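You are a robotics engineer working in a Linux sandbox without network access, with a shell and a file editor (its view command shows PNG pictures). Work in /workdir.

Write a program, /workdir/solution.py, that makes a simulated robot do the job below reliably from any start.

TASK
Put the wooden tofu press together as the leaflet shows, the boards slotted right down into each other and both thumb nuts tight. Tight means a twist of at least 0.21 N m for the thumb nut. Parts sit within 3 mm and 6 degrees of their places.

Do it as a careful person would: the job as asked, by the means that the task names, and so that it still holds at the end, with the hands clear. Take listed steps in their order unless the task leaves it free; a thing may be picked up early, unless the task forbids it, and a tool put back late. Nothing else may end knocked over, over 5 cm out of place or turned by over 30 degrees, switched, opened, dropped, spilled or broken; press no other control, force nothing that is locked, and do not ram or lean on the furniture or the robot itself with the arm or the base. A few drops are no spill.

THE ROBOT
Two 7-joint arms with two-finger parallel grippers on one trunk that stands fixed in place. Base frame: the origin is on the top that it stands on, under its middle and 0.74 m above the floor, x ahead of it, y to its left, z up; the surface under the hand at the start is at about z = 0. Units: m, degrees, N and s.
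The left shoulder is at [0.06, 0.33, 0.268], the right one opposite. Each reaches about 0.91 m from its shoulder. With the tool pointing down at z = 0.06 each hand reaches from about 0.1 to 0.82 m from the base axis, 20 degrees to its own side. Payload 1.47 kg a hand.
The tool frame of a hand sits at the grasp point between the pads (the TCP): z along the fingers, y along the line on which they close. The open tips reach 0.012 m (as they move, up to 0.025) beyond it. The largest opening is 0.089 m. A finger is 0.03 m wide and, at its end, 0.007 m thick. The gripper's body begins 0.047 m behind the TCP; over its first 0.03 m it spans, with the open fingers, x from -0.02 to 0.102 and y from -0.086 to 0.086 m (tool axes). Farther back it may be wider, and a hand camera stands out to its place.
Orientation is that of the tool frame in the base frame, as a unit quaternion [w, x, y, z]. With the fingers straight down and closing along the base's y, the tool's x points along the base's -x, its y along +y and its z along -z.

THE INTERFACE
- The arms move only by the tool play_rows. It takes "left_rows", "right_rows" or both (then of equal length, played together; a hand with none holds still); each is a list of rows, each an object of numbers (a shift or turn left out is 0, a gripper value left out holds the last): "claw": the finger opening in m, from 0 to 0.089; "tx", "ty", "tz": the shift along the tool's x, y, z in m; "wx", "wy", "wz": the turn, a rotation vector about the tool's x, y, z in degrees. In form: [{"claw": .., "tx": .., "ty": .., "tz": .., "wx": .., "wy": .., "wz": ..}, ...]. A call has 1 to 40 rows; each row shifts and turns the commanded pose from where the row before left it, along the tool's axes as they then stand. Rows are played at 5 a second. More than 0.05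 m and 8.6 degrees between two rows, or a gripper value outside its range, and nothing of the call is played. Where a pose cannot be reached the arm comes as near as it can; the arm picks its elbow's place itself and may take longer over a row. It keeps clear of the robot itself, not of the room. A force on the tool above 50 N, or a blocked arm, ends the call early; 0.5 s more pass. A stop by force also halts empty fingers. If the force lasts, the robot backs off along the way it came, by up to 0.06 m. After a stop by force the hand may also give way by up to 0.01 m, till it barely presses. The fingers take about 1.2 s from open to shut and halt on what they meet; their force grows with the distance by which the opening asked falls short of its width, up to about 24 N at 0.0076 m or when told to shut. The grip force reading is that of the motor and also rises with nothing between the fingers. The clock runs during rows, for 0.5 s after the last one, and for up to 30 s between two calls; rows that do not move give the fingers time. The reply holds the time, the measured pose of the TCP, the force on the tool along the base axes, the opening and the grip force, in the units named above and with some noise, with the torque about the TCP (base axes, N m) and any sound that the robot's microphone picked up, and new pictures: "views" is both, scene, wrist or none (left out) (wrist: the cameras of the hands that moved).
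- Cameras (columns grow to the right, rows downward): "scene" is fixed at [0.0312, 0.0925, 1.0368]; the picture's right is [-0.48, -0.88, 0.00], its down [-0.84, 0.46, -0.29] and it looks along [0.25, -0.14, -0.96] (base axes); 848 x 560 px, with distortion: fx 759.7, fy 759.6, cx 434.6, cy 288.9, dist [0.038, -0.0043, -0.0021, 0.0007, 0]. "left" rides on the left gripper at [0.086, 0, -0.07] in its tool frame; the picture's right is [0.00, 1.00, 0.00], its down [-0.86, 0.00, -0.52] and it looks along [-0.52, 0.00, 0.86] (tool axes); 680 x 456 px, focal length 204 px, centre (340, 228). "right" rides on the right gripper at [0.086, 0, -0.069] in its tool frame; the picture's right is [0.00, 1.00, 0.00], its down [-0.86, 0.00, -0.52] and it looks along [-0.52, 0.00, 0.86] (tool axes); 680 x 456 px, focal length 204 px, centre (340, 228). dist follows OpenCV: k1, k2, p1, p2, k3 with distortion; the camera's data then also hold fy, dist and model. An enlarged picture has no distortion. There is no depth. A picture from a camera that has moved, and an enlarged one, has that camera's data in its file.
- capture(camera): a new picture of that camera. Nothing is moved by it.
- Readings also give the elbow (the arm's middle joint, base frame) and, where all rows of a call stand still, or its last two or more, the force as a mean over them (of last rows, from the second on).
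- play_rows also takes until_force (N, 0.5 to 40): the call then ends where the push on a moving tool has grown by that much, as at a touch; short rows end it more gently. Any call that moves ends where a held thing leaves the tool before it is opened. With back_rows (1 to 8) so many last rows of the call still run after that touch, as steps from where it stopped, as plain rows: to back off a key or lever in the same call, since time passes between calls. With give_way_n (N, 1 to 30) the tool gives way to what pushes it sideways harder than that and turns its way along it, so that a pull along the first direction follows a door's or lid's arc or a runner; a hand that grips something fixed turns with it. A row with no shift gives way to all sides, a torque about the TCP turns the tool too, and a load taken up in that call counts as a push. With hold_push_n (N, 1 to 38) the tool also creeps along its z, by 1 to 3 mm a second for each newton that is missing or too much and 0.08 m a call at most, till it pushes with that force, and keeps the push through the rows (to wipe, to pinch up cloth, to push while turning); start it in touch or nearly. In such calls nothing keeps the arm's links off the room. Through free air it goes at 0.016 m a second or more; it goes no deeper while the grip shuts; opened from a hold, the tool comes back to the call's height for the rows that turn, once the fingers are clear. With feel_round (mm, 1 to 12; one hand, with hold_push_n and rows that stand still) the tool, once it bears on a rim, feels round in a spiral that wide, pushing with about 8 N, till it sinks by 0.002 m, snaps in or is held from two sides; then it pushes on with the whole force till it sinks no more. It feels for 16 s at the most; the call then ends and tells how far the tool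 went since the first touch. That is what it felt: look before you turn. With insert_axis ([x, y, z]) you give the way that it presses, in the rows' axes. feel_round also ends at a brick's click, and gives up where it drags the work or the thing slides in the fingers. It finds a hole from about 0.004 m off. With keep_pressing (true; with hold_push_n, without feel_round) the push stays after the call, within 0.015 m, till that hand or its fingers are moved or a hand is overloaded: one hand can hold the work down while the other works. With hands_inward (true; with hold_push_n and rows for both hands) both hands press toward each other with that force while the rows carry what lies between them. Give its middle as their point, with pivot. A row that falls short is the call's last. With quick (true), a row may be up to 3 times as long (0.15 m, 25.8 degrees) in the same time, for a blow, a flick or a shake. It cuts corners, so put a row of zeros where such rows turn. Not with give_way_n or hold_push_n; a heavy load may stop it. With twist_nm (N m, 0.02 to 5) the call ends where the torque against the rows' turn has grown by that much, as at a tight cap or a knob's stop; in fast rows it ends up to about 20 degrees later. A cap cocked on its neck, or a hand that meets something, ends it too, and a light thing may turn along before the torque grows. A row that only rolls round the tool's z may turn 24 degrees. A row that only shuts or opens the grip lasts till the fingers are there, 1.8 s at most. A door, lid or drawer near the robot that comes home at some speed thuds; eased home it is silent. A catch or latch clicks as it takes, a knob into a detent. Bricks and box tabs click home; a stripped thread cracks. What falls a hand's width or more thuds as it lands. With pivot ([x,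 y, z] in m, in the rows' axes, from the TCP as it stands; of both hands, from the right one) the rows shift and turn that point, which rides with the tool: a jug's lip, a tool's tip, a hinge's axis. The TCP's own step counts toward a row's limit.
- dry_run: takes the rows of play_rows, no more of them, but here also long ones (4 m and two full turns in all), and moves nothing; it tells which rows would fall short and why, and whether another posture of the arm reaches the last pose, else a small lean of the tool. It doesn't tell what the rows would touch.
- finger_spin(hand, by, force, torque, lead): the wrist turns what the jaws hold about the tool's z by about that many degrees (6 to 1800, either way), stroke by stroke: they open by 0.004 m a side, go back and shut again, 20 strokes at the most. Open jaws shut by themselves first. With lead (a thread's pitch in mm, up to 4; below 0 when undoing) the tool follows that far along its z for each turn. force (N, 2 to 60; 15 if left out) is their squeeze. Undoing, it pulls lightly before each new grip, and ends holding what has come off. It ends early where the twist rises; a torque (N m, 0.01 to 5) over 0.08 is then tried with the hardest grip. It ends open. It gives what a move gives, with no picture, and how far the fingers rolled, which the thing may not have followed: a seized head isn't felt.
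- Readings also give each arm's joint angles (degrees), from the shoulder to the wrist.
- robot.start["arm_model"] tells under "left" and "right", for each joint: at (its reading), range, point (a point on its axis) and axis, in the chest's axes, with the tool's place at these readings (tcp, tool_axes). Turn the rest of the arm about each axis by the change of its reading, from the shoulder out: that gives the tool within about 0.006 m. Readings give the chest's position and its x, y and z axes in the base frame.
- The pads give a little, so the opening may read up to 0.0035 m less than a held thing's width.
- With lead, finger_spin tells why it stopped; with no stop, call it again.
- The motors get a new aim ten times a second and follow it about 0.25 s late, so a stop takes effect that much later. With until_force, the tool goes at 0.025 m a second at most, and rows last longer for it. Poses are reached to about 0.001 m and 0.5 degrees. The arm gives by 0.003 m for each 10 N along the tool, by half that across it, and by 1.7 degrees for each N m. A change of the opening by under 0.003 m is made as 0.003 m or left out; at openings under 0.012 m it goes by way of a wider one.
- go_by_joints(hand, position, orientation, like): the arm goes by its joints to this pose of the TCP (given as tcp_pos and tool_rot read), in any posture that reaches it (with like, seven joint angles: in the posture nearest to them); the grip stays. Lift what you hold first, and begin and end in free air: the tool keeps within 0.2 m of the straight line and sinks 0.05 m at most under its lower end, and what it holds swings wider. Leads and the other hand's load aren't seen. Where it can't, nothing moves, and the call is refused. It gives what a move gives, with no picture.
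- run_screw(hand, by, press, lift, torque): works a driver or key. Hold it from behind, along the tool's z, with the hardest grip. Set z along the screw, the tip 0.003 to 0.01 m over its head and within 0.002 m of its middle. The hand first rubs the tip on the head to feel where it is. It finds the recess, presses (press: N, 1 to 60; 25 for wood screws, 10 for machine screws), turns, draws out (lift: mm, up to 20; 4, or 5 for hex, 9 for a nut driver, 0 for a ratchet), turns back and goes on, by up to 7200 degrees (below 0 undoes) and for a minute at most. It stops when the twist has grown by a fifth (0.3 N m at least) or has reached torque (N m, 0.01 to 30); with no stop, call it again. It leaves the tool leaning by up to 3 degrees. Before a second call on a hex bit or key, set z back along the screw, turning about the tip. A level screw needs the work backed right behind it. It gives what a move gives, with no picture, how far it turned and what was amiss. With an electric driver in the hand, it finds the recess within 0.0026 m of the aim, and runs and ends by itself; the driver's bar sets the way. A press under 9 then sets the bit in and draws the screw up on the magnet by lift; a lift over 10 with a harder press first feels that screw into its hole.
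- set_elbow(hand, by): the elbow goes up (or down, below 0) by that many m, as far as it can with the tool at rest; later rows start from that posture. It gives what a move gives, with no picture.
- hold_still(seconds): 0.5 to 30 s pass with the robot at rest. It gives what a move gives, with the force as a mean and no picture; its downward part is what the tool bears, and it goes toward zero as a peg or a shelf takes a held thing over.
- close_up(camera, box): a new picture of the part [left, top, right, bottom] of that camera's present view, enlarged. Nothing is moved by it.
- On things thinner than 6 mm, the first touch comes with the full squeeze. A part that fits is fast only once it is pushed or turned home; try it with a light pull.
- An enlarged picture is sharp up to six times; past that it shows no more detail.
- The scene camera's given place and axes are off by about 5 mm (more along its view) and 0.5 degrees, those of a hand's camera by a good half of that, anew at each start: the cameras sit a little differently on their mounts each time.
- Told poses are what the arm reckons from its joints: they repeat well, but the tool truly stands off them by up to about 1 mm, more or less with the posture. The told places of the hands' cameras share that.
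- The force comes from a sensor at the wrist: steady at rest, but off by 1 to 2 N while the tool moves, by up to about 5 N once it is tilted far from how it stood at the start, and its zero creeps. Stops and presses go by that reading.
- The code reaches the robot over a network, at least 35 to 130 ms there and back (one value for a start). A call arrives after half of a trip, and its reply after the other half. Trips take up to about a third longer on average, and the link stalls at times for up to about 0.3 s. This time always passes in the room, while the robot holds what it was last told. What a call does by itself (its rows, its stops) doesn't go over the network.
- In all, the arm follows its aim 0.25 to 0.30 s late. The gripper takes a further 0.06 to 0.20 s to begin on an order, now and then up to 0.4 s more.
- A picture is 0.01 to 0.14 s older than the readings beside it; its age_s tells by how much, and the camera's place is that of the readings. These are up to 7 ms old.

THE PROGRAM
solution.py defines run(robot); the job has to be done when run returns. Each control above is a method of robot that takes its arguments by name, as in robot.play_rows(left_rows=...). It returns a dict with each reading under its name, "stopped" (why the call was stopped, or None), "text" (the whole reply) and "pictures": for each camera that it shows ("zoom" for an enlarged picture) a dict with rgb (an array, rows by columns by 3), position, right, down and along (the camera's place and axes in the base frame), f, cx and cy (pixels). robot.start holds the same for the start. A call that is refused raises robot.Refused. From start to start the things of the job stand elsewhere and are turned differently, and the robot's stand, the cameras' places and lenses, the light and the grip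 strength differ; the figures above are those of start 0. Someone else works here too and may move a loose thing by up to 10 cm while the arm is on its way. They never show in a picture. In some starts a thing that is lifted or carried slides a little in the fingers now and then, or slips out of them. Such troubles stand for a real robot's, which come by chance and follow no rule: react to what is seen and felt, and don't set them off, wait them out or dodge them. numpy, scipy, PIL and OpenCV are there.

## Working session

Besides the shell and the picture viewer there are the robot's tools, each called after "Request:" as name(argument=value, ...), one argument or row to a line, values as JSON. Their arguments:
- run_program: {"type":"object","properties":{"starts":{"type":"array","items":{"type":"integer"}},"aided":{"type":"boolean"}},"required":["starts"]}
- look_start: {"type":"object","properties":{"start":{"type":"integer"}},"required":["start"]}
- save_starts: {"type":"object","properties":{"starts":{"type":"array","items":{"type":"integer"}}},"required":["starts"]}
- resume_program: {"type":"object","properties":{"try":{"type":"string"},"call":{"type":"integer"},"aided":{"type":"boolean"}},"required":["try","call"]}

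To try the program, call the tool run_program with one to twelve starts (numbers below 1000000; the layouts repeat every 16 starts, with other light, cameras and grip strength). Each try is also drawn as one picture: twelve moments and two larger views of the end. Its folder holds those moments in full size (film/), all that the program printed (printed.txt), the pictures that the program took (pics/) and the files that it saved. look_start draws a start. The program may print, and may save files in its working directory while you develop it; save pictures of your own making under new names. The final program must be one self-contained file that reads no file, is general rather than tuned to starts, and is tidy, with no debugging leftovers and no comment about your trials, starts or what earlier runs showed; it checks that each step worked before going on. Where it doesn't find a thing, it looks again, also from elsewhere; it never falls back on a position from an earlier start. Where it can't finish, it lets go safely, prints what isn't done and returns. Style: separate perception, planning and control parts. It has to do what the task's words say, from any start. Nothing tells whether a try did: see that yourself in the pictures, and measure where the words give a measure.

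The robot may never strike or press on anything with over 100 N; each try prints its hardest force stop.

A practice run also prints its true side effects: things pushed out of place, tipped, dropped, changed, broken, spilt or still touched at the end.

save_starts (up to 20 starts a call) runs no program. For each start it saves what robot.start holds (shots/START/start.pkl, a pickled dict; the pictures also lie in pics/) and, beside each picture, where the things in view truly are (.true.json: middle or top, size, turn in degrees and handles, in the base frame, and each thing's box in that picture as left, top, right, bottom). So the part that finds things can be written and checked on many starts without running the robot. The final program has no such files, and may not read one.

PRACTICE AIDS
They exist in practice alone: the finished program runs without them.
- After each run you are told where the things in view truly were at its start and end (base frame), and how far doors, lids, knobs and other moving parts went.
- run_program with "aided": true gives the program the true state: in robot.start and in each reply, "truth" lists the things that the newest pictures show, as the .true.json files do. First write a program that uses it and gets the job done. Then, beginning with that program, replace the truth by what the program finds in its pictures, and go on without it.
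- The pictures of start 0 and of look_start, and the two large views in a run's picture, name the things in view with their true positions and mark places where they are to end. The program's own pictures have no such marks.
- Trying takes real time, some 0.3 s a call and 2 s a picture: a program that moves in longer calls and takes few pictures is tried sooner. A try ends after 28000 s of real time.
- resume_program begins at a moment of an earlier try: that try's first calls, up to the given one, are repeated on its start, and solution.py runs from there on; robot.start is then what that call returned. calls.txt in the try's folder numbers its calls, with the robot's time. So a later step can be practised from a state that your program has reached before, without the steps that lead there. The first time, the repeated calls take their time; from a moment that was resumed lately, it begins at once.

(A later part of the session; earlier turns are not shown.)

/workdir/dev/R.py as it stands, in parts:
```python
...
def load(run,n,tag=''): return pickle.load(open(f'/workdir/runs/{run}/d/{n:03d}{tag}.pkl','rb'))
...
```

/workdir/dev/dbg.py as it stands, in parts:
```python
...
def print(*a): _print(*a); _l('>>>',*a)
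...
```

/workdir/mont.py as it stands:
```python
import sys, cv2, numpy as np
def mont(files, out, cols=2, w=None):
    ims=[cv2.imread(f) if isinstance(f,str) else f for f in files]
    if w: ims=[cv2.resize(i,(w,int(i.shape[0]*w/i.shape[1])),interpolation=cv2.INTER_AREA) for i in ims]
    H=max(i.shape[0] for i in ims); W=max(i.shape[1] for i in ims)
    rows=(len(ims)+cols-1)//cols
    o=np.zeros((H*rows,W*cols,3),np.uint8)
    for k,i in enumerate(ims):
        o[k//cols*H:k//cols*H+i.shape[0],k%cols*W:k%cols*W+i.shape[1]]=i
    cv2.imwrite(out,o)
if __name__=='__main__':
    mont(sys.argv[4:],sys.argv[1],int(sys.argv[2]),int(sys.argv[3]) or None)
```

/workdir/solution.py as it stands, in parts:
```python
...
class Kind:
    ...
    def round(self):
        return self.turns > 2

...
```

```bash
cd /workdir && sed -n 2044,2460p solution.py
```

```text
# =============================================================================


class Setback(Exception):
    """Something did not work out; the text says what."""


class Misfit(Setback):
    """A close look has shown that a plan does not fit; nothing has been disturbed."""


class Hand:
    """One arm with its gripper and its camera."""

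    SWING = 60 * DEG       # the most that a joint turns in one move by joints
    SHARPEST = 6.0         # the most useful enlargement

    def __init__(self, robot, name):
        self.robot, self.name = robot, name
        chest = pose(robot.start["chest position"], squared_up(np.transpose(robot.start["chest axes"])))
        self.arm = Arm(robot.start["arm_model"][name], chest)
        self.read(robot.start)
        picture = robot.start["pictures"][name]
        self.mount = self.told_mount = inverse(self.tool) @ told_frame(picture)
        self.wide = View(picture, self.camera)
        self.load = None     # the grasp in which it holds a part, as last seen
        self.lay = None      # the pose in which that part lay
        self.taken = None    # that part's pose in the tool's frame as it was taken, or after it last slid

    def read(self, reply):
        w, *xyz = reply[f"{self.name}_tool_rot"]
        self.tool = pose(reply[f"{self.name}_tcp_pos"], Rotation.from_quat([*xyz, w]).as_matrix())
        self.posture = np.radians(reply[f"{self.name}_joint angles"])
        self.opening = reply[f"{self.name}_gripper_width"]
        self.force = reply[f"{self.name}_force"]
        self.twist = -self.tool[:3, 2] @ reply[f"{self.name}_wrist_torque"]
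        self.stopped = reply.get("stopped")
        return reply

    @property
    def camera(self):
        return self.tool @ self.mount

    @property
    def blocker(self):
        return gripper_shape(round(self.opening, 3)), self.tool

    @property
    def part(self):
        """The pose of the part that the hand holds."""
        return self.tool @ self.load.held

    @property
    def downward(self):
        """The way straight down, in the tool's axes."""
        return (-self.tool[2, :3]).tolist()

    @property
    def blockers(self):
        return [self.blocker] + ([(self.load.kind.shape, self.part)] if self.load else [])

    @property
    def outline(self):
        """Points all over the hand and its load, in the tool's frame."""
        points = hand_points(self.opening, 0.018)
        return np.r_[points, apply(self.load.held, self.load.kind.shape.skin(0.012))] if self.load else points

    @property
    def grips_amiss(self):
        return bool(self.load) and abs(self.opening - self.load.width) > 4 * MM

    def check_load(self):
        """The fingers may give for a moment and catch the part again, so a loss counts once they are at rest."""
        if self.grips_amiss:
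            self.opening = self.robot.hold_still(seconds=1.5)[f"{self.name}_gripper_width"]
        if self.grips_amiss:
            self.give_up_load()

    def give_up_load(self):
        """Open the fingers, so that a part that is caught awry is not carried off unawares."""
        name = self.load.kind.name
        self.let_go(self.load.opening)
        raise Setback(f"the {name} is not between the fingers")

    def play(self, rows, **options):
        return self.read(self.robot.play_rows(**{f"{self.name}_rows": rows}, **options))

    @staticmethod
    def rows_between(start, end, step):
        way = offset(start, end)
        count = int(max(np.linalg.norm(way[:3]) / step, np.linalg.norm(way[3:]) / (4 * DEG))) + 1
        shares = [np.r_[way[:3] @ pose(turn=way[3:] * k / count)[:3, :3], way[3:] / DEG] / count for k in range(count)]
        return [dict(zip(("tx", "ty", "tz", "wx", "wy", "wz"), share.tolist())) for share in shares]

    def play_all(self, rows, **options):
        """Play the rows and a still one; tells whether nothing stopped them."""
        rows = rows + [{}]
        for first in range(0, len(rows), 40):
            self.play(rows[first:first + 40], **options)
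            if self.stopped:
                return False
        return True

    def move(self, *goals, step=0.02, **options):
        """Go straight from goal to goal, by that step a row; tells whether the tool got there."""
        legs = zip((self.tool, *goals), goals)
        rows = [row for leg in legs for row in self.rows_between(*leg, step)]
        return self.play_all(rows, **options) and distance(self.tool, goals[-1]) < 5 * MM

    def go(self, *goals, step=0.02, **options):
        """Like move, where nothing should be in the way."""
        arrived = self.move(*goals, step=step, **options)
        if not (arrived or self.stopped) and distance(self.tool, goals[-1]) < 12 * MM:    # a push had bent the arm
            arrived = self.move(goals[-1], step=step, **options)
        self.check_load()
        if not arrived and distance(self.tool, goals[-1]) > 3 * MM:
            self.arm.stalls += [] if self.stopped else [self.posture]
            raise Setback(f"the {self.name} hand was stopped on its way")

    def rise(self):
        """Go straight up till the hand and its load are above everything."""
        lack = CARRY_LEVEL - apply(self.tool, self.outline)[:, 2].min()
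        if lack > 5 * MM:
            self.move(raised(self.tool, lack), step=0.01)

    def ease_to(self, goal, **options):
        """Come down on the goal from just above, so that the arm's play lies along the vertical."""
        above = raised(goal, 4 * MM)
        rows = self.rows_between(self.tool, above, 0.012) + [{}] + self.rows_between(above, goal, 2.1 * MM)
        return self.play_all(rows, **options)

    def set_opening(self, opening):
        self.play([{"claw": float(opening)}])

    def let_go(self, opening):
        self.set_opening(opening)
        self.load = None

    def swing_to(self, posture, halvings=3):
        """One move by the joints, or two halves if it is refused; tells whether the arm has kept to it."""
        tool = self.arm.forward(posture[None])[0][0]
        *xyz, w = Rotation.from_matrix(tool[:3, :3]).as_quat().tolist()
        try:
            self.read(self.robot.go_by_joints(hand=self.name, position=tool[:3, 3].tolist(),
                                              orientation=[w, *xyz], like=np.degrees(posture).tolist()))
        except self.robot.Refused:
            halves = (self.posture + posture) / 2, posture
            return halvings > 0 and all(self.swing_to(half, halvings - 1) for half in halves)
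        return not self.stopped and self.arm.apart(posture, self.posture) < 0.035

    def swing(self, postures):
        """Go by the joints through the postures, as long as the arm keeps to them."""
        for goal in postures:
            pieces = int(np.abs(goal - self.posture).max() / self.SWING) + 1
            if not all(map(self.swing_to, np.linspace(self.posture, goal, pieces + 1)[1:])):
                return

    def roll(self, angle, first=(), **options):
        """Turn briskly about the tool's axis, after the rows given first; tells whether nothing stopped that."""
        count = int(abs(angle) / (24 * DEG)) + 1
        return self.play_all([*first] + [{"wz": angle / DEG / count}] * count, **options)

    def feel_round(self, push):
        """Push straight down and feel for the way in."""
        self.play([{}] * 10, hold_push_n=push, feel_round=2, insert_axis=self.downward)

    def mean_twist(self, count):
        """The torque with which the tool turns something about its axis, as a mean of readings at rest."""
        twists = []
        for _ in range(count):
            self.play([{}])
            twists.append(self.twist)
        return np.mean(twists)

    def viewed(self, picture):
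        """The picture as a view; its axes also tell the tool's turn more finely than the readings do."""
        self.tool = pose(self.tool[:3, 3], (told_frame(picture) @ inverse(self.told_mount))[:3, :3])
        return View(picture, self.camera)

    def glance(self):
        """The camera's whole view."""
        return self.viewed(self.robot.capture(camera=self.name)["pictures"][self.name])

    def look_at(self, points, margin=8 * MM):
        """An enlarged view of the points and of that much round them."""
        local = apply(inverse(self.camera), points)
        depth = np.maximum(local[:, 2:], 0.03)
        size = self.wide.size
        low, high = (np.clip(bound(self.wide.centre + self.wide.focal * (local[:, :2] + sign * margin) / depth, 0),
                             0, size) for bound, sign in ((np.min, -1), (np.max, 1)))
        half = size / 2 * max(((high - low) / size).max(), 1 / self.SHARPEST)
        return self.viewed(self.close_up(np.clip((low + high) / 2, half, size - half), half))

    def close_up(self, middle, half):
        box = np.r_[middle - half, middle + half].round(1).tolist()
        return self.robot.close_up(camera=self.name, box=box)["pictures"]["zoom"]

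    def scan(self):
        """The whole view, and a sharper one of the work area, pieced together from enlarged pictures."""
        wide = self.glance()
        half, tiles = wide.size // 8, []
        middle = np.clip(wide.project(np.array([0.295, -0.05, 0])), half * (3, 2), wide.size - half * (3, 2))
        for row, column in itertools.product((-1, 1), (-2, 0, 2)):
            centre = middle.astype(int) + half * (column, row)
            (left, top), (right, bottom), tile = centre - half, centre + half, self.close_up(centre, half)
            tiles.append({**tile, "rgb": tile["rgb"] * (wide.rgb[top:bottom, left:right].mean() / tile["rgb"].mean())})
        rgb = np.vstack([np.hstack([tile["rgb"] for tile in row]) for row in (tiles[:3], tiles[3:])])
        return wide, self.viewed({**tiles[0], "rgb": rgb})

    def calibrate(self):
        """Find how the camera really sits, from how it sees the open fingers."""
        shape = open_fingers_shape()
        view = self.look_at(apply(self.tool, shape.samples[:, :3]), 12 * MM)
        fit = fit_edges([view], shape, self.tool, [3 * MM, 3 * MM, 5 * MM] + 3 * [0.6 * DEG], view.frame)
        self.mount = inverse(fit.pose) @ view.frame
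        return fit


class Crew:
    """The two hands, what they know of the work place, and how they get about in it."""

    LOOKOUT_LEVEL = 0.42

    def __init__(self, robot):
        self.hands = [Hand(robot, name) for name in ("left", "right")]
        self.world = World.unseen([hand.tool[1, 3] for hand in self.hands])
        self.planner = Planner([hand.arm for hand in self.hands], self.world)

    @property
    def carrier(self):
        return next((hand for hand in self.hands if hand.load), None)

    def hand_of(self, arm):
        return next(hand for hand in self.hands if hand.arm is arm)

    def other(self, hand):
        return self.hands[1 - self.hands.index(hand)]

    def wake(self):
        """Get to know the cameras, and lift the hands clear of the table, which has not been seen yet."""
        for hand in self.hands:
            hand.calibrate()
            hand.move(raised(hand.tool, max(0.0, self.LOOKOUT_LEVEL - hand.tool[2, 3])), step=0.04)

    def travel(self, hand, posture):
        """Go to the posture; if the arm insists on a slightly different one for the same pose, that will do."""
        goal = hand.arm.forward(posture[None])[0][0]
        for leeway in (0.035, 0.05, 0.07, 0.09):
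            route = self.planner.route(hand.arm, hand.posture, posture, self.other(hand).posture, hand.outline)
            hand.swing(route or [])
            hand.check_load()
            if distance(hand.tool, goal) < 0.012 and hand.arm.apart(hand.posture, posture) < leeway:
                return
        hand.arm.stalls.append(posture)
        raise Setback(f"the {hand.name} arm finds no free way")

    def park(self, hand, posture=PARKED):
        if hand.arm.apart(hand.posture, posture) > 0.035:
            hand.rise()
            self.travel(hand, posture)

    def park_both(self, posture=PARKED):
        """Park the hands as far as they get, the one that is further out first."""
        for hand in 2 * sorted(self.hands, key=lambda hand: -hand.arm.side * hand.tool[1, 3]):
            try:
                self.park(hand, posture)
            except Setback as setback:
                print(f"While parking: {setback}.")

    def take_stock(self, lookout):
        """Look the whole table over for the base and for the parts that are still to be built in."""
        hints = [hand.tool for hand in self.hands if hand.tool[2, 3] < 0.45] + self.planner.tried[-6:]
        self.park_both()
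        self.park_both(lookout)
        wanted = [step.kind for step in self.world.steps_left]
        if self.carrier:
            wanted.remove(self.carrier.load.kind)
        balls = np.vstack([hand.arm.balls(hand.posture[None])[0][0, BALL_LINKS <= 4] for hand in self.hands])
        scans = [[view.without(hand.blockers + [(MAST, np.eye(4))], balls) for view in hand.scan()]
                 for hand in self.hands]
        survey = Survey(*map(list, zip(*scans)))
        if not survey.update(self.world, wanted, hints):
            raise Setback("the base is not in sight")


GUARD = 6.0    # newtons at which a move that should be free stops


class Taker:
    """Picks a part up, or slides it over the table."""

    SLIDING_PUSH = 6.0    # N
    MOST_PULL = 9.0

    def __init__(self, crew, transfer):
        self.crew, self.world, self.transfer = crew, crew.world, transfer
        self.hand = crew.hand_of(transfer.arm)
        self.thing, self.kind, self.grasp = transfer.thing, transfer.thing.kind, transfer.grasp

    def way_in(self, doubt):
        """Look at the part, and give the way to it as it lies now."""
        fit = sight_loose(self.hand, self.world, self.thing, doubt)
        if fit.support < 0.5 or fit.quality < 0.45:
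            self.world.misses.append(self.thing.pose)
            raise Setback(f"the {self.kind.name} is not where it was")
        self.world.correct(self.thing, fit.pose)
        as_planned = fit.pose @ flat(0, 0, offset(fit.pose, self.transfer.pick.part)[5])
        for place in [fit.pose] + [as_planned] * self.kind.round:    # the pads can turn a round part
            way = pick_way(place, self.grasp)
            if self.crew.planner.still_free(self.transfer, way, self.hand.posture, self.crew.other(self.hand).posture):
                return way
        self.hand.rise()
        raise Misfit(f"there is no room to grip the {self.kind.name} that way")

    def come_near(self):
        """Bring the hand to just above the part; gives the way on from there."""
        hand, pick = self.hand, self.transfer.pick
        way = pick_way(pick.part, self.grasp)
        self.crew.planner.tried.append(way.tight[0])
        hand.set_opening(self.grasp.opening)
        self.crew.travel(hand, pick.posture)
        self.thing.pose = pick.part
        hand.go(way.aloft[1], until_force=GUARD)
        way = self.way_in(5 * MM)
        hand.go(*way.aloft[1:], step=0.005, until_force=GUARD)
        return way

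    def grip(self):
        """Shut the fingers, which centre the part and square it between them."""
        hand, planned = self.hand, self.grasp.held
        hand.set_opening(self.grasp.width - 1.5 * MM if self.kind.soft else 0.0)
        hand.play([{}])
        seen = inverse(hand.tool) @ self.thing.pose
        hand.taken = pose(np.where(Y_AXIS, planned[:3, 3], seen[:3, 3]),
                          turn_of(seen @ inverse(planned)) * Y_AXIS) @ pose(turn=planned[:3, :3])
        hand.load, hand.lay = replace(self.grasp, held=hand.taken), self.thing.pose
        hand.check_load()
        self.world.loose.remove(self.thing)

    def take_hold(self):
        hand = self.hand
        hand.go(self.come_near().tight[0], step=0.004, until_force=GUARD)
        way = self.way_in(2 * MM)
        if distance(hand.tool, way.tight[0]) > 1.2 * MM:
            hand.ease_to(way.tight[0], until_force=GUARD)
        self.grip()

    def take(self):
        hand = self.hand
        self.take_hold()
        top, hover, lifted = pick_way(hand.part, hand.load).aloft
        if not hand.move(lifted, step=0.005, until_force=self.MOST_PULL):
            hand.check_load()
            hand.let_go(self.grasp.opening)
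            raise Setback(f"the {self.kind.name} does not come free")
        hand.go(hover, top)
        watch_load(hand, self.world, [hand.look_at(apply(hand.part, self.kind.corners))])

    def slide(self):
        """Drag the thing along under the finger tips, till they meet something or run off it."""
        hand, shift = self.hand, self.transfer.shift
        self.crew.planner.slid.append((apply(self.thing.pose, self.kind.middle), shift))
        hand.move(raised(self.come_near().tight[0], -4 * MM), step=0.002, until_force=3)
        if not hand.stopped:
            raise Setback(f"the finger tips do not meet the {self.kind.name}")
        pushing, start = {"hold_push_n": self.SLIDING_PUSH, "insert_axis": hand.downward}, hand.tool
        hand.play([{}] * 5, **pushing)
        count = round(np.linalg.norm(shift) / 0.01)
        for _ in range(count):
            hand.move(shifted(hand.tool, shift / count), step=0.003, **pushing)
            if hand.stopped or (start - hand.tool)[2, 3] > 15 * MM or np.hypot(*hand.force[:2]) > 2 * self.SLIDING_PUSH:
                break
        hand.rise()


def watch_load(hand, world, views):
    """See how the hand holds its part now; it is taken to have slid only if that fits clearly better."""
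    load = hand.load
    fit, slid = sight_held(hand, world, views, hand.taken, 0.5 * MM), sight_held(hand, world, views, load.held, 6 * MM)
    if slid.quality > fit.quality + 0.12 and slid.support > fit.support:
        fit, hand.taken = slid, inverse(hand.tool) @ slid.pose
    if fit.support < 0.2 and load.kind.soft:
        hand.give_up_load()
    hand.load = replace(load, held=inverse(hand.tool) @ fit.pose)


def hand_over(crew, giver, posture):
    """Hold the part out in that posture, and let the other hand take it by its top."""
    crew.travel(giver, posture)
    watch_load(giver, crew.world, [giver.look_at(apply(giver.part, giver.load.kind.corners))])
    transfer = crew.planner.taking_over(giver.arm, giver.load, giver.posture)
    if not transfer:
        raise Setback(f"the other hand does not get at the {giver.load.kind.name}")
    crew.world.loose.append(transfer.thing)
    Taker(crew, transfer).take_hold()
    giver.let_go(giver.load.opening)
    giver.go(giver.tool @ pose((0, 0, -0.11)), step=0.01, until_force=GUARD)


def set_down(crew, hand, reach):
    """Set the hand's part down on the table."""
    crew.travel(hand, reach.posture)
    watch_load(hand, crew.world, [hand.look_at(apply(hand.part, hand.load.kind.corners))])
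    grasp = hand.load
    way = table_way(reach.part, grasp)
    hand.go(*way.aloft, until_force=GUARD)
    hand.move(raised(way.tight[0], -3 * MM), step=0.002, until_force=3)
    hand.check_load()
    crew.world.loose.append(Thing(grasp.kind, reach.part))
    hand.let_go(grasp.opening)
    hand.go(*pick_way(hand.tool @ grasp.held, grasp).aloft[::-1], step=0.01)


class Fitter:
    """Builds the hand's part into the press."""

    ABOVE = 4 * MM         # how far above a gate a part is lined up
```

```bash
cd /workdir && ls runs/061_start1031/pics | grep png | awk -F_ '$1>=376 && $1<=440' | tr '\n' ' '; echo; sed -n 392,432p runs/061_start1031/calls.txt | tr '\n' ';'; echo; sed -n 2460,2782p solution.py
```

```text
377_zoom.png 378_zoom.png 381_zoom.png 382_zoom.png 388_left.png 389_zoom.png 390_zoom.png 391_zoom.png 392_zoom.png 393_zoom.png 394_zoom.png 395_right.png 396_zoom.png 397_zoom.png 398_zoom.png 399_zoom.png 400_zoom.png 401_zoom.png 407_zoom.png 410_zoom.png 415_zoom.png 418_zoom.png 420_zoom.png 421_zoom.png 424_zoom.png 425_zoom.png 428_zoom.png 429_zoom.png 432_zoom.png 433_zoom.png 439_zoom.png 
392 652.8 s go_by_joints;393 654.8 s go_by_joints;394 659.9 s play_rows;395 660.0 s close_up;396 664.0 s play_rows;397 665.6 s play_rows;398 665.8 s close_up;399 667.5 s play_rows;400 668.4 s play_rows;401 670.1 s play_rows;402 672.8 s play_rows;403 672.9 s close_up;404 675.7 s go_by_joints;405 675.9 s close_up;406 678.1 s play_rows;407 678.2 s close_up;408 678.3 s close_up;409 680.9 s play_rows;410 682.6 s play_rows;411 684.2 s play_rows;412 684.4 s close_up;413 684.5 s close_up;414 687.3 s play_rows;415 687.4 s close_up;416 687.6 s close_up;417 691.3 s play_rows;418 693.6 s play_rows;419 695.3 s play_rows;420 697.6 s play_rows;421 699.9 s play_rows;422 702.2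 s play_rows;423 704.5 s play_rows;424 706.8 s play_rows;425 708.9 s play_rows;426 711.2 s play_rows;427 713.2 s play_rows;428 713.4 s close_up;429 713.5 s close_up;430 715.0 s play_rows;431 718.1 s play_rows;432 721.2 s play_rows;
    ABOVE = 4 * MM         # how far above a gate a part is lined up
    IN_LINE = 0.5 * MM
    HOME = 2.5 * MM
    ASIDES = np.array([(0, 0), (0, 0), (1, 0), (-1, 0), (0, 1), (0, -1), (2, 0), (-2, 0)])

    def __init__(self, crew, hand, step, reach):
        self.crew, self.world, self.hand, self.step, self.kind = crew, crew.world, hand, step, step.kind
        self.posture, self.stroke = reach.posture, reach.stroke
        self.seat = flat(*step.seat[:2, 3], yaw_of(inverse(self.world.base.pose) @ reach.part), step.seat[2, 3])

    @property
    def target(self):
        return self.world.base.pose @ self.seat

    @property
    def height(self):
        """How far the held part is above its seat."""
        return self.hand.part[2, 3] - self.target[2, 3]

    def watch_base(self, views, doubt, blockers=()):
        fit = sight_base(self.hand, self.world, views, blockers, doubt)
        if fit.support < 0.45 or fit.weakest < 0.15:
            raise Setback("the base is not where it was")
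        self.world.base.pose = flat(*fit.pose[:2, 3], yaw_of(fit.pose), fit.pose[2, 3])

    def look(self, points):
        """A view of the whole base and a closer one of the points."""
        return [self.hand.look_at(apply(self.world.base.pose, BASE.corners)), self.hand.look_at(points)]

    def measure(self):
        """See how the held part stands to the base."""
        hand, corners = self.hand, self.kind.corners
        mouth = apply(raised(self.target, min(self.step.gates[0], self.height)), corners * (1, 1, 0))
        views = self.look(np.r_[apply(hand.part, corners), mouth])
        watch_load(hand, self.world, views)
        self.watch_base(views, 2 * MM)
        if self.kind.round:
            self.seat = flat(*self.seat[:2, 3], yaw_of(inverse(self.world.base.pose) @ hand.part), self.seat[2, 3])

    def line_up(self, height, aside):
        """Bring the part to that height above its seat, as nearly as the arm's play allows."""
        hand, goal = self.hand, self.target @ pose((*aside, height))
        for _ in range(6):
            miss = apply(hand.part, self.kind.corners) - apply(goal, self.kind.corners)
            if np.hypot(*miss[:, :2].T).max() < self.IN_LINE and np.abs(miss[:, 2]).max() < 1.5 * MM:
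                break
            hand.ease_to(hand.load.tool_at(goal), until_force=GUARD)
            hand.check_load()

    def lower(self, height):
        """Go straight down to that height above the seat, or till the part meets something, and look."""
        hand = self.hand
        hand.move(raised(hand.tool, height - self.height), step=1.5 * MM, until_force=self.step.push)
        hand.check_load()
        self.measure()

    def approach(self):
        hand = self.hand
        self.crew.travel(hand, self.posture)
        views = [hand.look_at(apply(self.world.base.pose, BASE.corners), 15 * MM)]
        self.watch_base(views, 6 * MM)
        way = place_way(self.target, hand.load, self.step, self.stroke)
        self.crew.planner.tried.append(way.tight[0])
        if np.isinf(Planner.crowding(way, hand.load, Room(self.world.solids()), -0.5 * MM)):
            raise Setback(f"there is no room to set the {self.kind.name} in")
        hand.go(*way.aloft, until_force=GUARD)
        self.measure()

    def pass_gate(self, gate, aside):
        """Lead the part through a gate, on to just above the next one or to its seat; tells whether it got through."""
        step = self.step
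        then = max([other + self.ABOVE for other in step.gates if other < gate], default=-3 * MM)
        enough = gate - step.entry if step.entry and then < 0 else max(then, 0) + self.HOME
        self.line_up(gate + self.ABOVE, aside)
        self.lower(then)
        if self.height > enough and step.feels:
            self.hand.feel_round(max(step.push, 8.0))
            self.lower(then)
        return self.height < enough

    def insert(self):
        """Lead the part through its gates; where it sticks, back off and try again a little to one side."""
        gates = list(self.step.gates)
        self.line_up(gates[0] + self.ABOVE, (0, 0))
        self.measure()
        for aside in self.ASIDES * self.step.play:
            while gates and self.pass_gate(gates[0], aside):
                gates.pop(0)
            if not gates:
                return
            self.hand.go(raised(self.hand.tool, gates[0] + self.ABOVE - self.height), step=0.003)
        raise Setback(f"the {self.kind.name} does not go in")

    def press_home(self):
        """Press on the part's top with the finger tips, on either side in turn; tells whether it is felt to be home."""
        hand, top, felt = self.hand, self.kind.corners[:, 2].max(), []
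        hand.set_opening(0.0)
        points = apply(hand.tool, hand_points(0.0, 3 * MM))
        tips = shifted(hand.tool, -points[points[:, 2] < points[:, 2].min() + MM].mean(0))
        for x in np.array([-1, 1, -1, 1, -1]) * 23 * MM:
            home = shifted(tips, apply(self.target, (x, 0, top)))
            above = raised(home, self.step.gates[-1] + 10 * MM)
            hand.go(above, step=0.01, until_force=GUARD)
            hand.move(raised(home, -5 * MM), step=0.002, until_force=12)
            felt.append(abs(hand.tool[2, 3] - home[2, 3]) < self.HOME)
            hand.go(above, step=0.01)
            if felt[-2:] == [True, True]:
                return True
        return False

    def look_at_seat(self, doubt):
        """With the part let go in its place: see where the base stands now; gives the views."""
        views = self.look(apply(self.target, self.kind.corners))
        self.watch_base(views, doubt, [(self.kind.shape, self.target)])
        return views

    def looks_right(self):
        """Look at how the part sits; a nut, which has been felt to be tight, gets the benefit of the doubt."""
        fit = sight_seated(self.hand, self.world, self.look_at_seat(2 * MM), self.kind, self.target)
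        miss = apply(fit.pose, self.kind.corners) - apply(self.target, self.kind.corners)
        return miss[:, 2].max() < 3 * MM if fit.support > 0.6 else self.step.screwed

    def finish(self):
        """Screw the held part home if it is a nut, let go, and see to it that the part sits right."""
        hand, opening = self.hand, self.hand.load.opening
        home = self.height < self.HOME or self.kind.round
        if self.step.screwed:
            Screwer(self).screw_home()
        hand.let_go(opening)
        hand.go(raised(hand.tool, self.step.gates[0] + PLACE_HOVER), step=0.005, until_force=GUARD)
        if not (home and self.looks_right()) and (self.kind.round or not (self.press_home() or self.looks_right())):
            raise Setback(f"the {self.kind.name} does not sit right")
        self.world.built.append(Thing(self.kind, self.seat))
        hand.rise()

    def build_in(self):
        self.approach()
        self.insert()
        self.finish()

    def take_over(self, transfer):
        """Go on with a part that is in its place already, but perhaps not home."""
        Taker(self.crew, transfer).take_hold()
        self.measure()
        if not self.step.screwed:
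            self.lower(-3 * MM)
        self.finish()


class Screwer:
    """Runs the hand's nut, which rests on its thread, down to its seat and tightens it."""

    PUSH = 5.0         # N; keeps the base from turning along, and takes little from the grip
    TIGHT = 0.21       # N m
    AMPLE = 0.32
    OPEN = 40 * MM
    MOST_TURN = 4000 * DEG

    def __init__(self, fitter):
        self.fitter, self.hand, self.stroke = fitter, fitter.hand, fitter.stroke
        self.start = flat(0, 0, yaw_of(self.hand.tool) - np.pi, self.hand.load.tool_at(fitter.target)[2, 3]) @ DOWN

    def turn_back(self):
        """Let the nut go, and bring the hand to where a stroke begins."""
        hand, start = self.hand, shifted(self.start, self.fitter.target[:3, 3] * (1, 1, 0))
        if hand.opening < NUT.holds[0].width - 4 * MM:
            hand.set_opening(self.OPEN)
            raise Setback("the thumb nut is not between the fingers")
        hand.roll(offset(hand.tool, start)[5], [{"claw": self.OPEN}])
        if distance(hand.tool, start) > MM:
            hand.ease_to(start)

    def centre(self):
        """The strokes can shift the base; a hand that stands off the nut's axis would then drag it about."""
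        self.fitter.look_at_seat(5 * MM)
        self.turn_back()

    def brisk_stroke(self):
        """Tells whether the nut turned freely."""
        free = self.hand.roll(self.stroke, [{"claw": 0.0}], twist_nm=0.12)
        self.turn_back()
        return free

    def slow_stroke(self):
        """Turn till the torque is ample or the pads ride up over the nut's lobes; gives the torque that it bore."""
        hand, step, window = self.hand, 2.5 * DEG, 4
        at_rest, twists = hand.mean_twist(5), []
        hand.set_opening(0.0)
        narrowest = hand.opening
        hand.play([{}] * 4, hold_push_n=self.PUSH)
        while len(twists) * step < self.stroke:
            hand.play([{"wz": step / DEG}, {}], hold_push_n=self.PUSH)
            twists.append(hand.twist - at_rest)
            narrowest = min(narrowest, hand.opening)
            borne = np.convolve(twists, np.ones(window) / window)
            slipping = narrowest < NUT.holds[0].width + 0.3 * MM and hand.opening > narrowest + 0.7 * MM
            if slipping or borne.max() > self.AMPLE or (borne > 0.15).sum() * step > 50 * DEG:
                break
        self.turn_back()
        return borne.max()

    def screw_home(self):
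        hand = self.hand
        hand.play_all([{"wz": self.stroke / DEG / 12, "tz": 0.1 * MM}] * 12, twist_nm=0.15)
        hand.load = None
        self.turn_back()
        resisted = 0.0    # the turn of the strokes in which it has been hard to turn
        for count in range(int(self.MOST_TURN / self.stroke)):
            free = not resisted and self.brisk_stroke()
            if not free or count % 6 == 3:
                self.centre()
            if not free:
                borne = self.slow_stroke()
                resisted += self.stroke * (borne > 0.15)
                if borne > self.TIGHT + 0.03 or (resisted > 200 * DEG and borne > self.TIGHT):
                    return
                if resisted > 400 * DEG:
                    break
        raise Setback("the thumb nut does not get tight")


# =============================================================================
# The job
# =============================================================================


class Job:
    """Goes through the leaflet's steps; after a setback it looks the table over again."""

    SETBACKS = 12    # for one step
    MOVES = 40

    def __init__(self, robot):
        self.crew, self.failures = Crew(robot), (Setback, robot.Refused)
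        self.world, self.planner, self.chooser = self.crew.world, self.crew.planner, Chooser(self.crew.planner)
        self.taken_over = Counter()
        self.in_doubt = True    # things may not be where the world has them

    def fetch(self, step):
        """With empty hands: take a part up, slide one out, or go on with one that is in its place."""
        crew, chooser = self.crew, self.chooser
        if not self.world.loose_ones(step.kind):
            raise Setback(f"no {step.kind.name} is in sight")
        lodged = (step.screwed or self.taken_over[step] < 2) and chooser.lodged(step)
        transfer = lodged or chooser.making_way() or chooser.for_step(step)
        if not transfer:
            self.world.misses += [thing.pose for thing in self.world.loose_ones(step.kind)]
            raise Setback(f"the {step.kind.name} is out of reach")
        hand = crew.hand_of(transfer.arm)
        crew.park(crew.other(hand))
        if lodged:
            self.taken_over[step] += 1
            Fitter(crew, hand, step, transfer.pick).take_over(transfer)
        elif transfer.shift is None:
            Taker(crew, transfer).take()
        else:
            Taker(crew, transfer).slide()
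            self.in_doubt = True

    def put_aside(self, hand, *choices):
        """Set the hand's part down at the first of the choices of places that it gets to, or else as it lay."""
        kind = hand.load.kind
        for target in itertools.chain(*choices, self.planner.lying_places(kind, hand.lay)):
            reach = self.planner.placing(hand.arm, hand.load, Step(kind, None), target)
            if reach:
                return set_down(self.crew, hand, reach)
        raise Setback(f"there is no place to set the {kind.name} down")

    def deliver(self, hand, step):
        """With a part in the hand: build it in, hand it over, or set it down for another grasp."""
        crew, load = self.crew, hand.load
        crew.park(crew.other(hand))
        if load.sideways:
            posture = self.planner.holding_out(hand.arm, load)
            return self.put_aside(hand) if posture is None else hand_over(crew, hand, posture)
        reach = load.kind is step.kind and self.planner.placing(hand.arm, load, step, self.world.seat_of(step))
        if reach:
            return Fitter(crew, hand, step, reach).build_in()
        return self.put_aside(hand, self.chooser.stopovers(load.kind), self.chooser.halfway_places(load.kind, hand.lay))

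    def build(self):
        """Work till all steps are done, or one has been tried long enough."""
        setbacks, moves = Counter(), Counter()
        while self.world.steps_left:
            step = self.world.steps_left[0]
            moves[step] += 1
            if setbacks[step] >= self.SETBACKS or moves[step] > self.MOVES:
                return
            try:
                if self.in_doubt:
                    self.crew.take_stock(LOOKOUTS[max(setbacks[step] - 1, 0) % len(LOOKOUTS)])
                self.in_doubt = False
                if self.crew.carrier:
                    self.deliver(self.crew.carrier, step)
                else:
                    self.fetch(step)
            except self.failures as setback:
                print(f"Setback: {setback}.")
                setbacks[step] += 1
                self.in_doubt = not isinstance(setback, Misfit) or bool(self.crew.carrier)

    def clear_hands(self):
        """Set down what is still held, and park."""
        for _ in range(3):
            hand = self.crew.carrier
            try:
                if hand:
                    hand.rise()
                    self.put_aside(hand)
            except self.failures as setback:
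                print(f"Setback: {setback}.")
        self.crew.park_both()

    def run(self):
        self.crew.wake()
        self.build()
        self.clear_hands()
        missing = ", ".join(step.kind.name for step in self.world.steps_left)
        print(f"Not built in: {missing}." if missing else "The press is together.")


def run(robot):
    Job(robot).run()
```

View /workdir/runs/061_start1031/film.png

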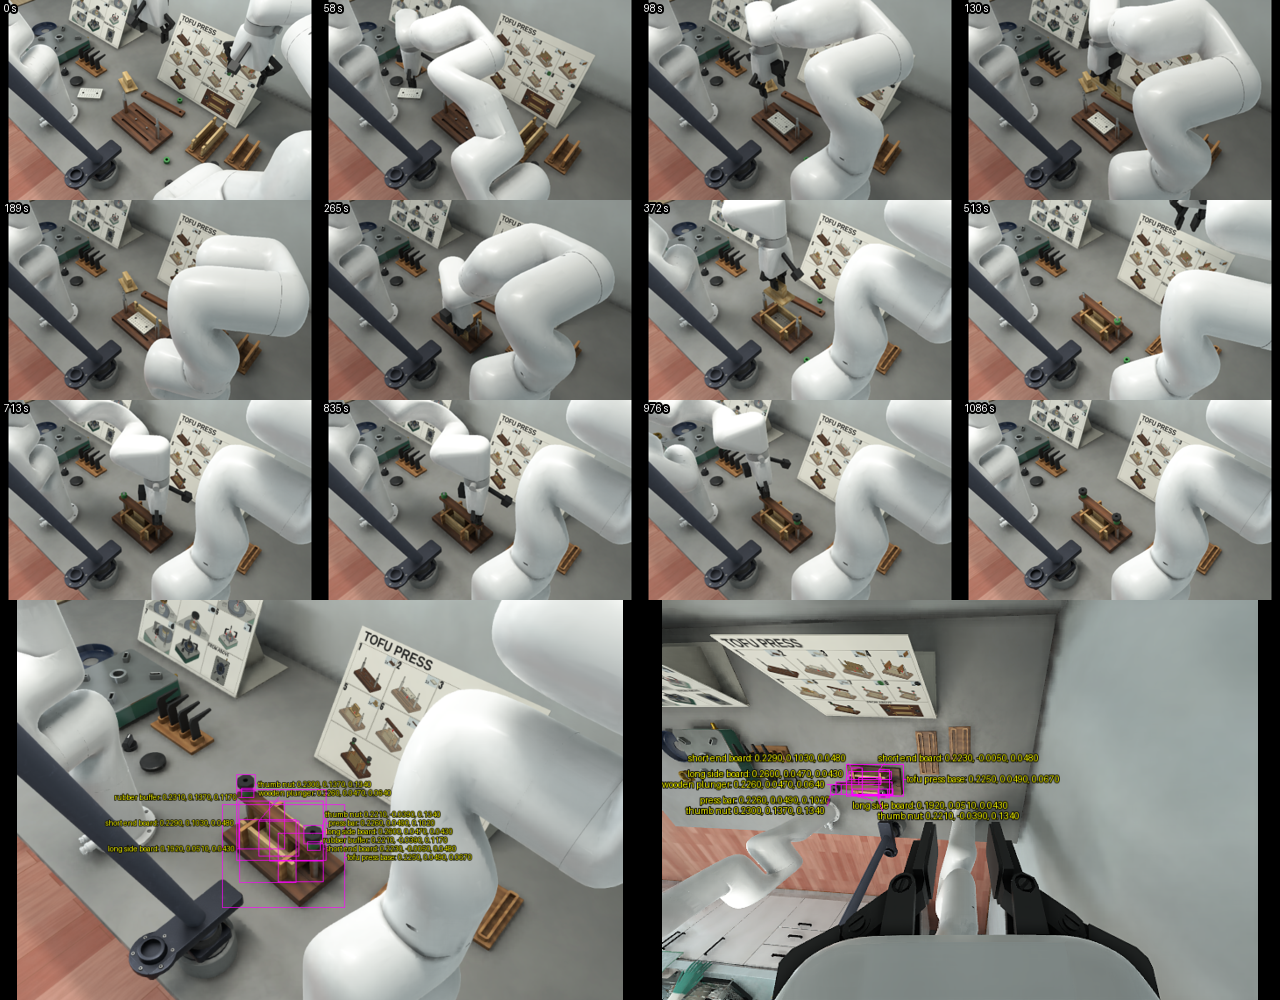

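```bash
cd /workdir && python3 mont.py pics/a.png 4 420 runs/061_start1031/pics/{407,410,415,418,421,425,429,433}_zoom.png; for n in 382 407 410 418 429; do python3 -c "
import json;d=json.load(open('runs/061_start1031/pics/${n}_zoom.json'));print($n,[round(x,3) for x in d['position']])"; done; md5sum solution.py runs/059_start1015/solution.py runs/061_start1032/solution.py
```

```text
382 [0.226, 0.064, 0.27]
407 [0.219, -0.029, 0.217]
410 [0.223, 0.007, 0.154]
418 [0.298, 0.195, 0.276]
429 [0.296, 0.192, 0.203]
1afbe128653b015044cbcbd8592cf9d1  solution.py
1afbe128653b015044cbcbd8592cf9d1  runs/059_start1015/solution.py
1afbe128653b015044cbcbd8592cf9d1  runs/061_start1032/solution.py
```

View /workdir/pics/a.png

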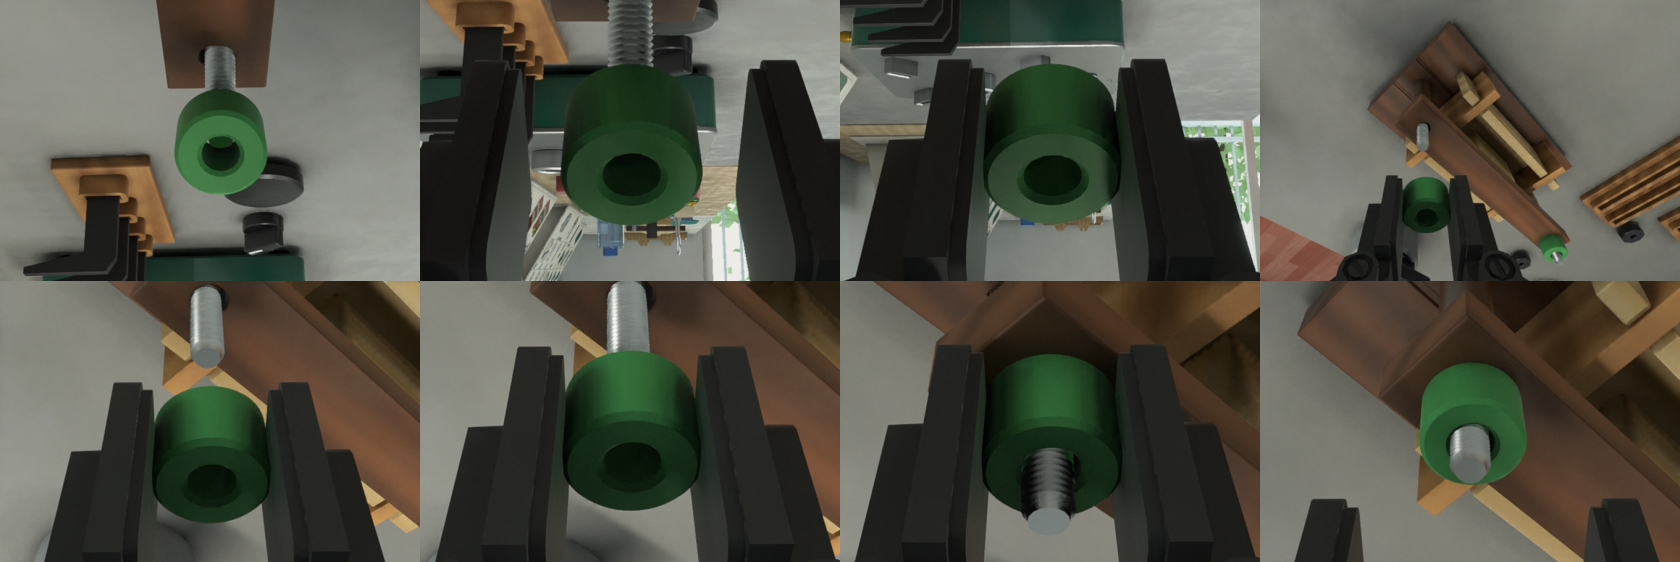

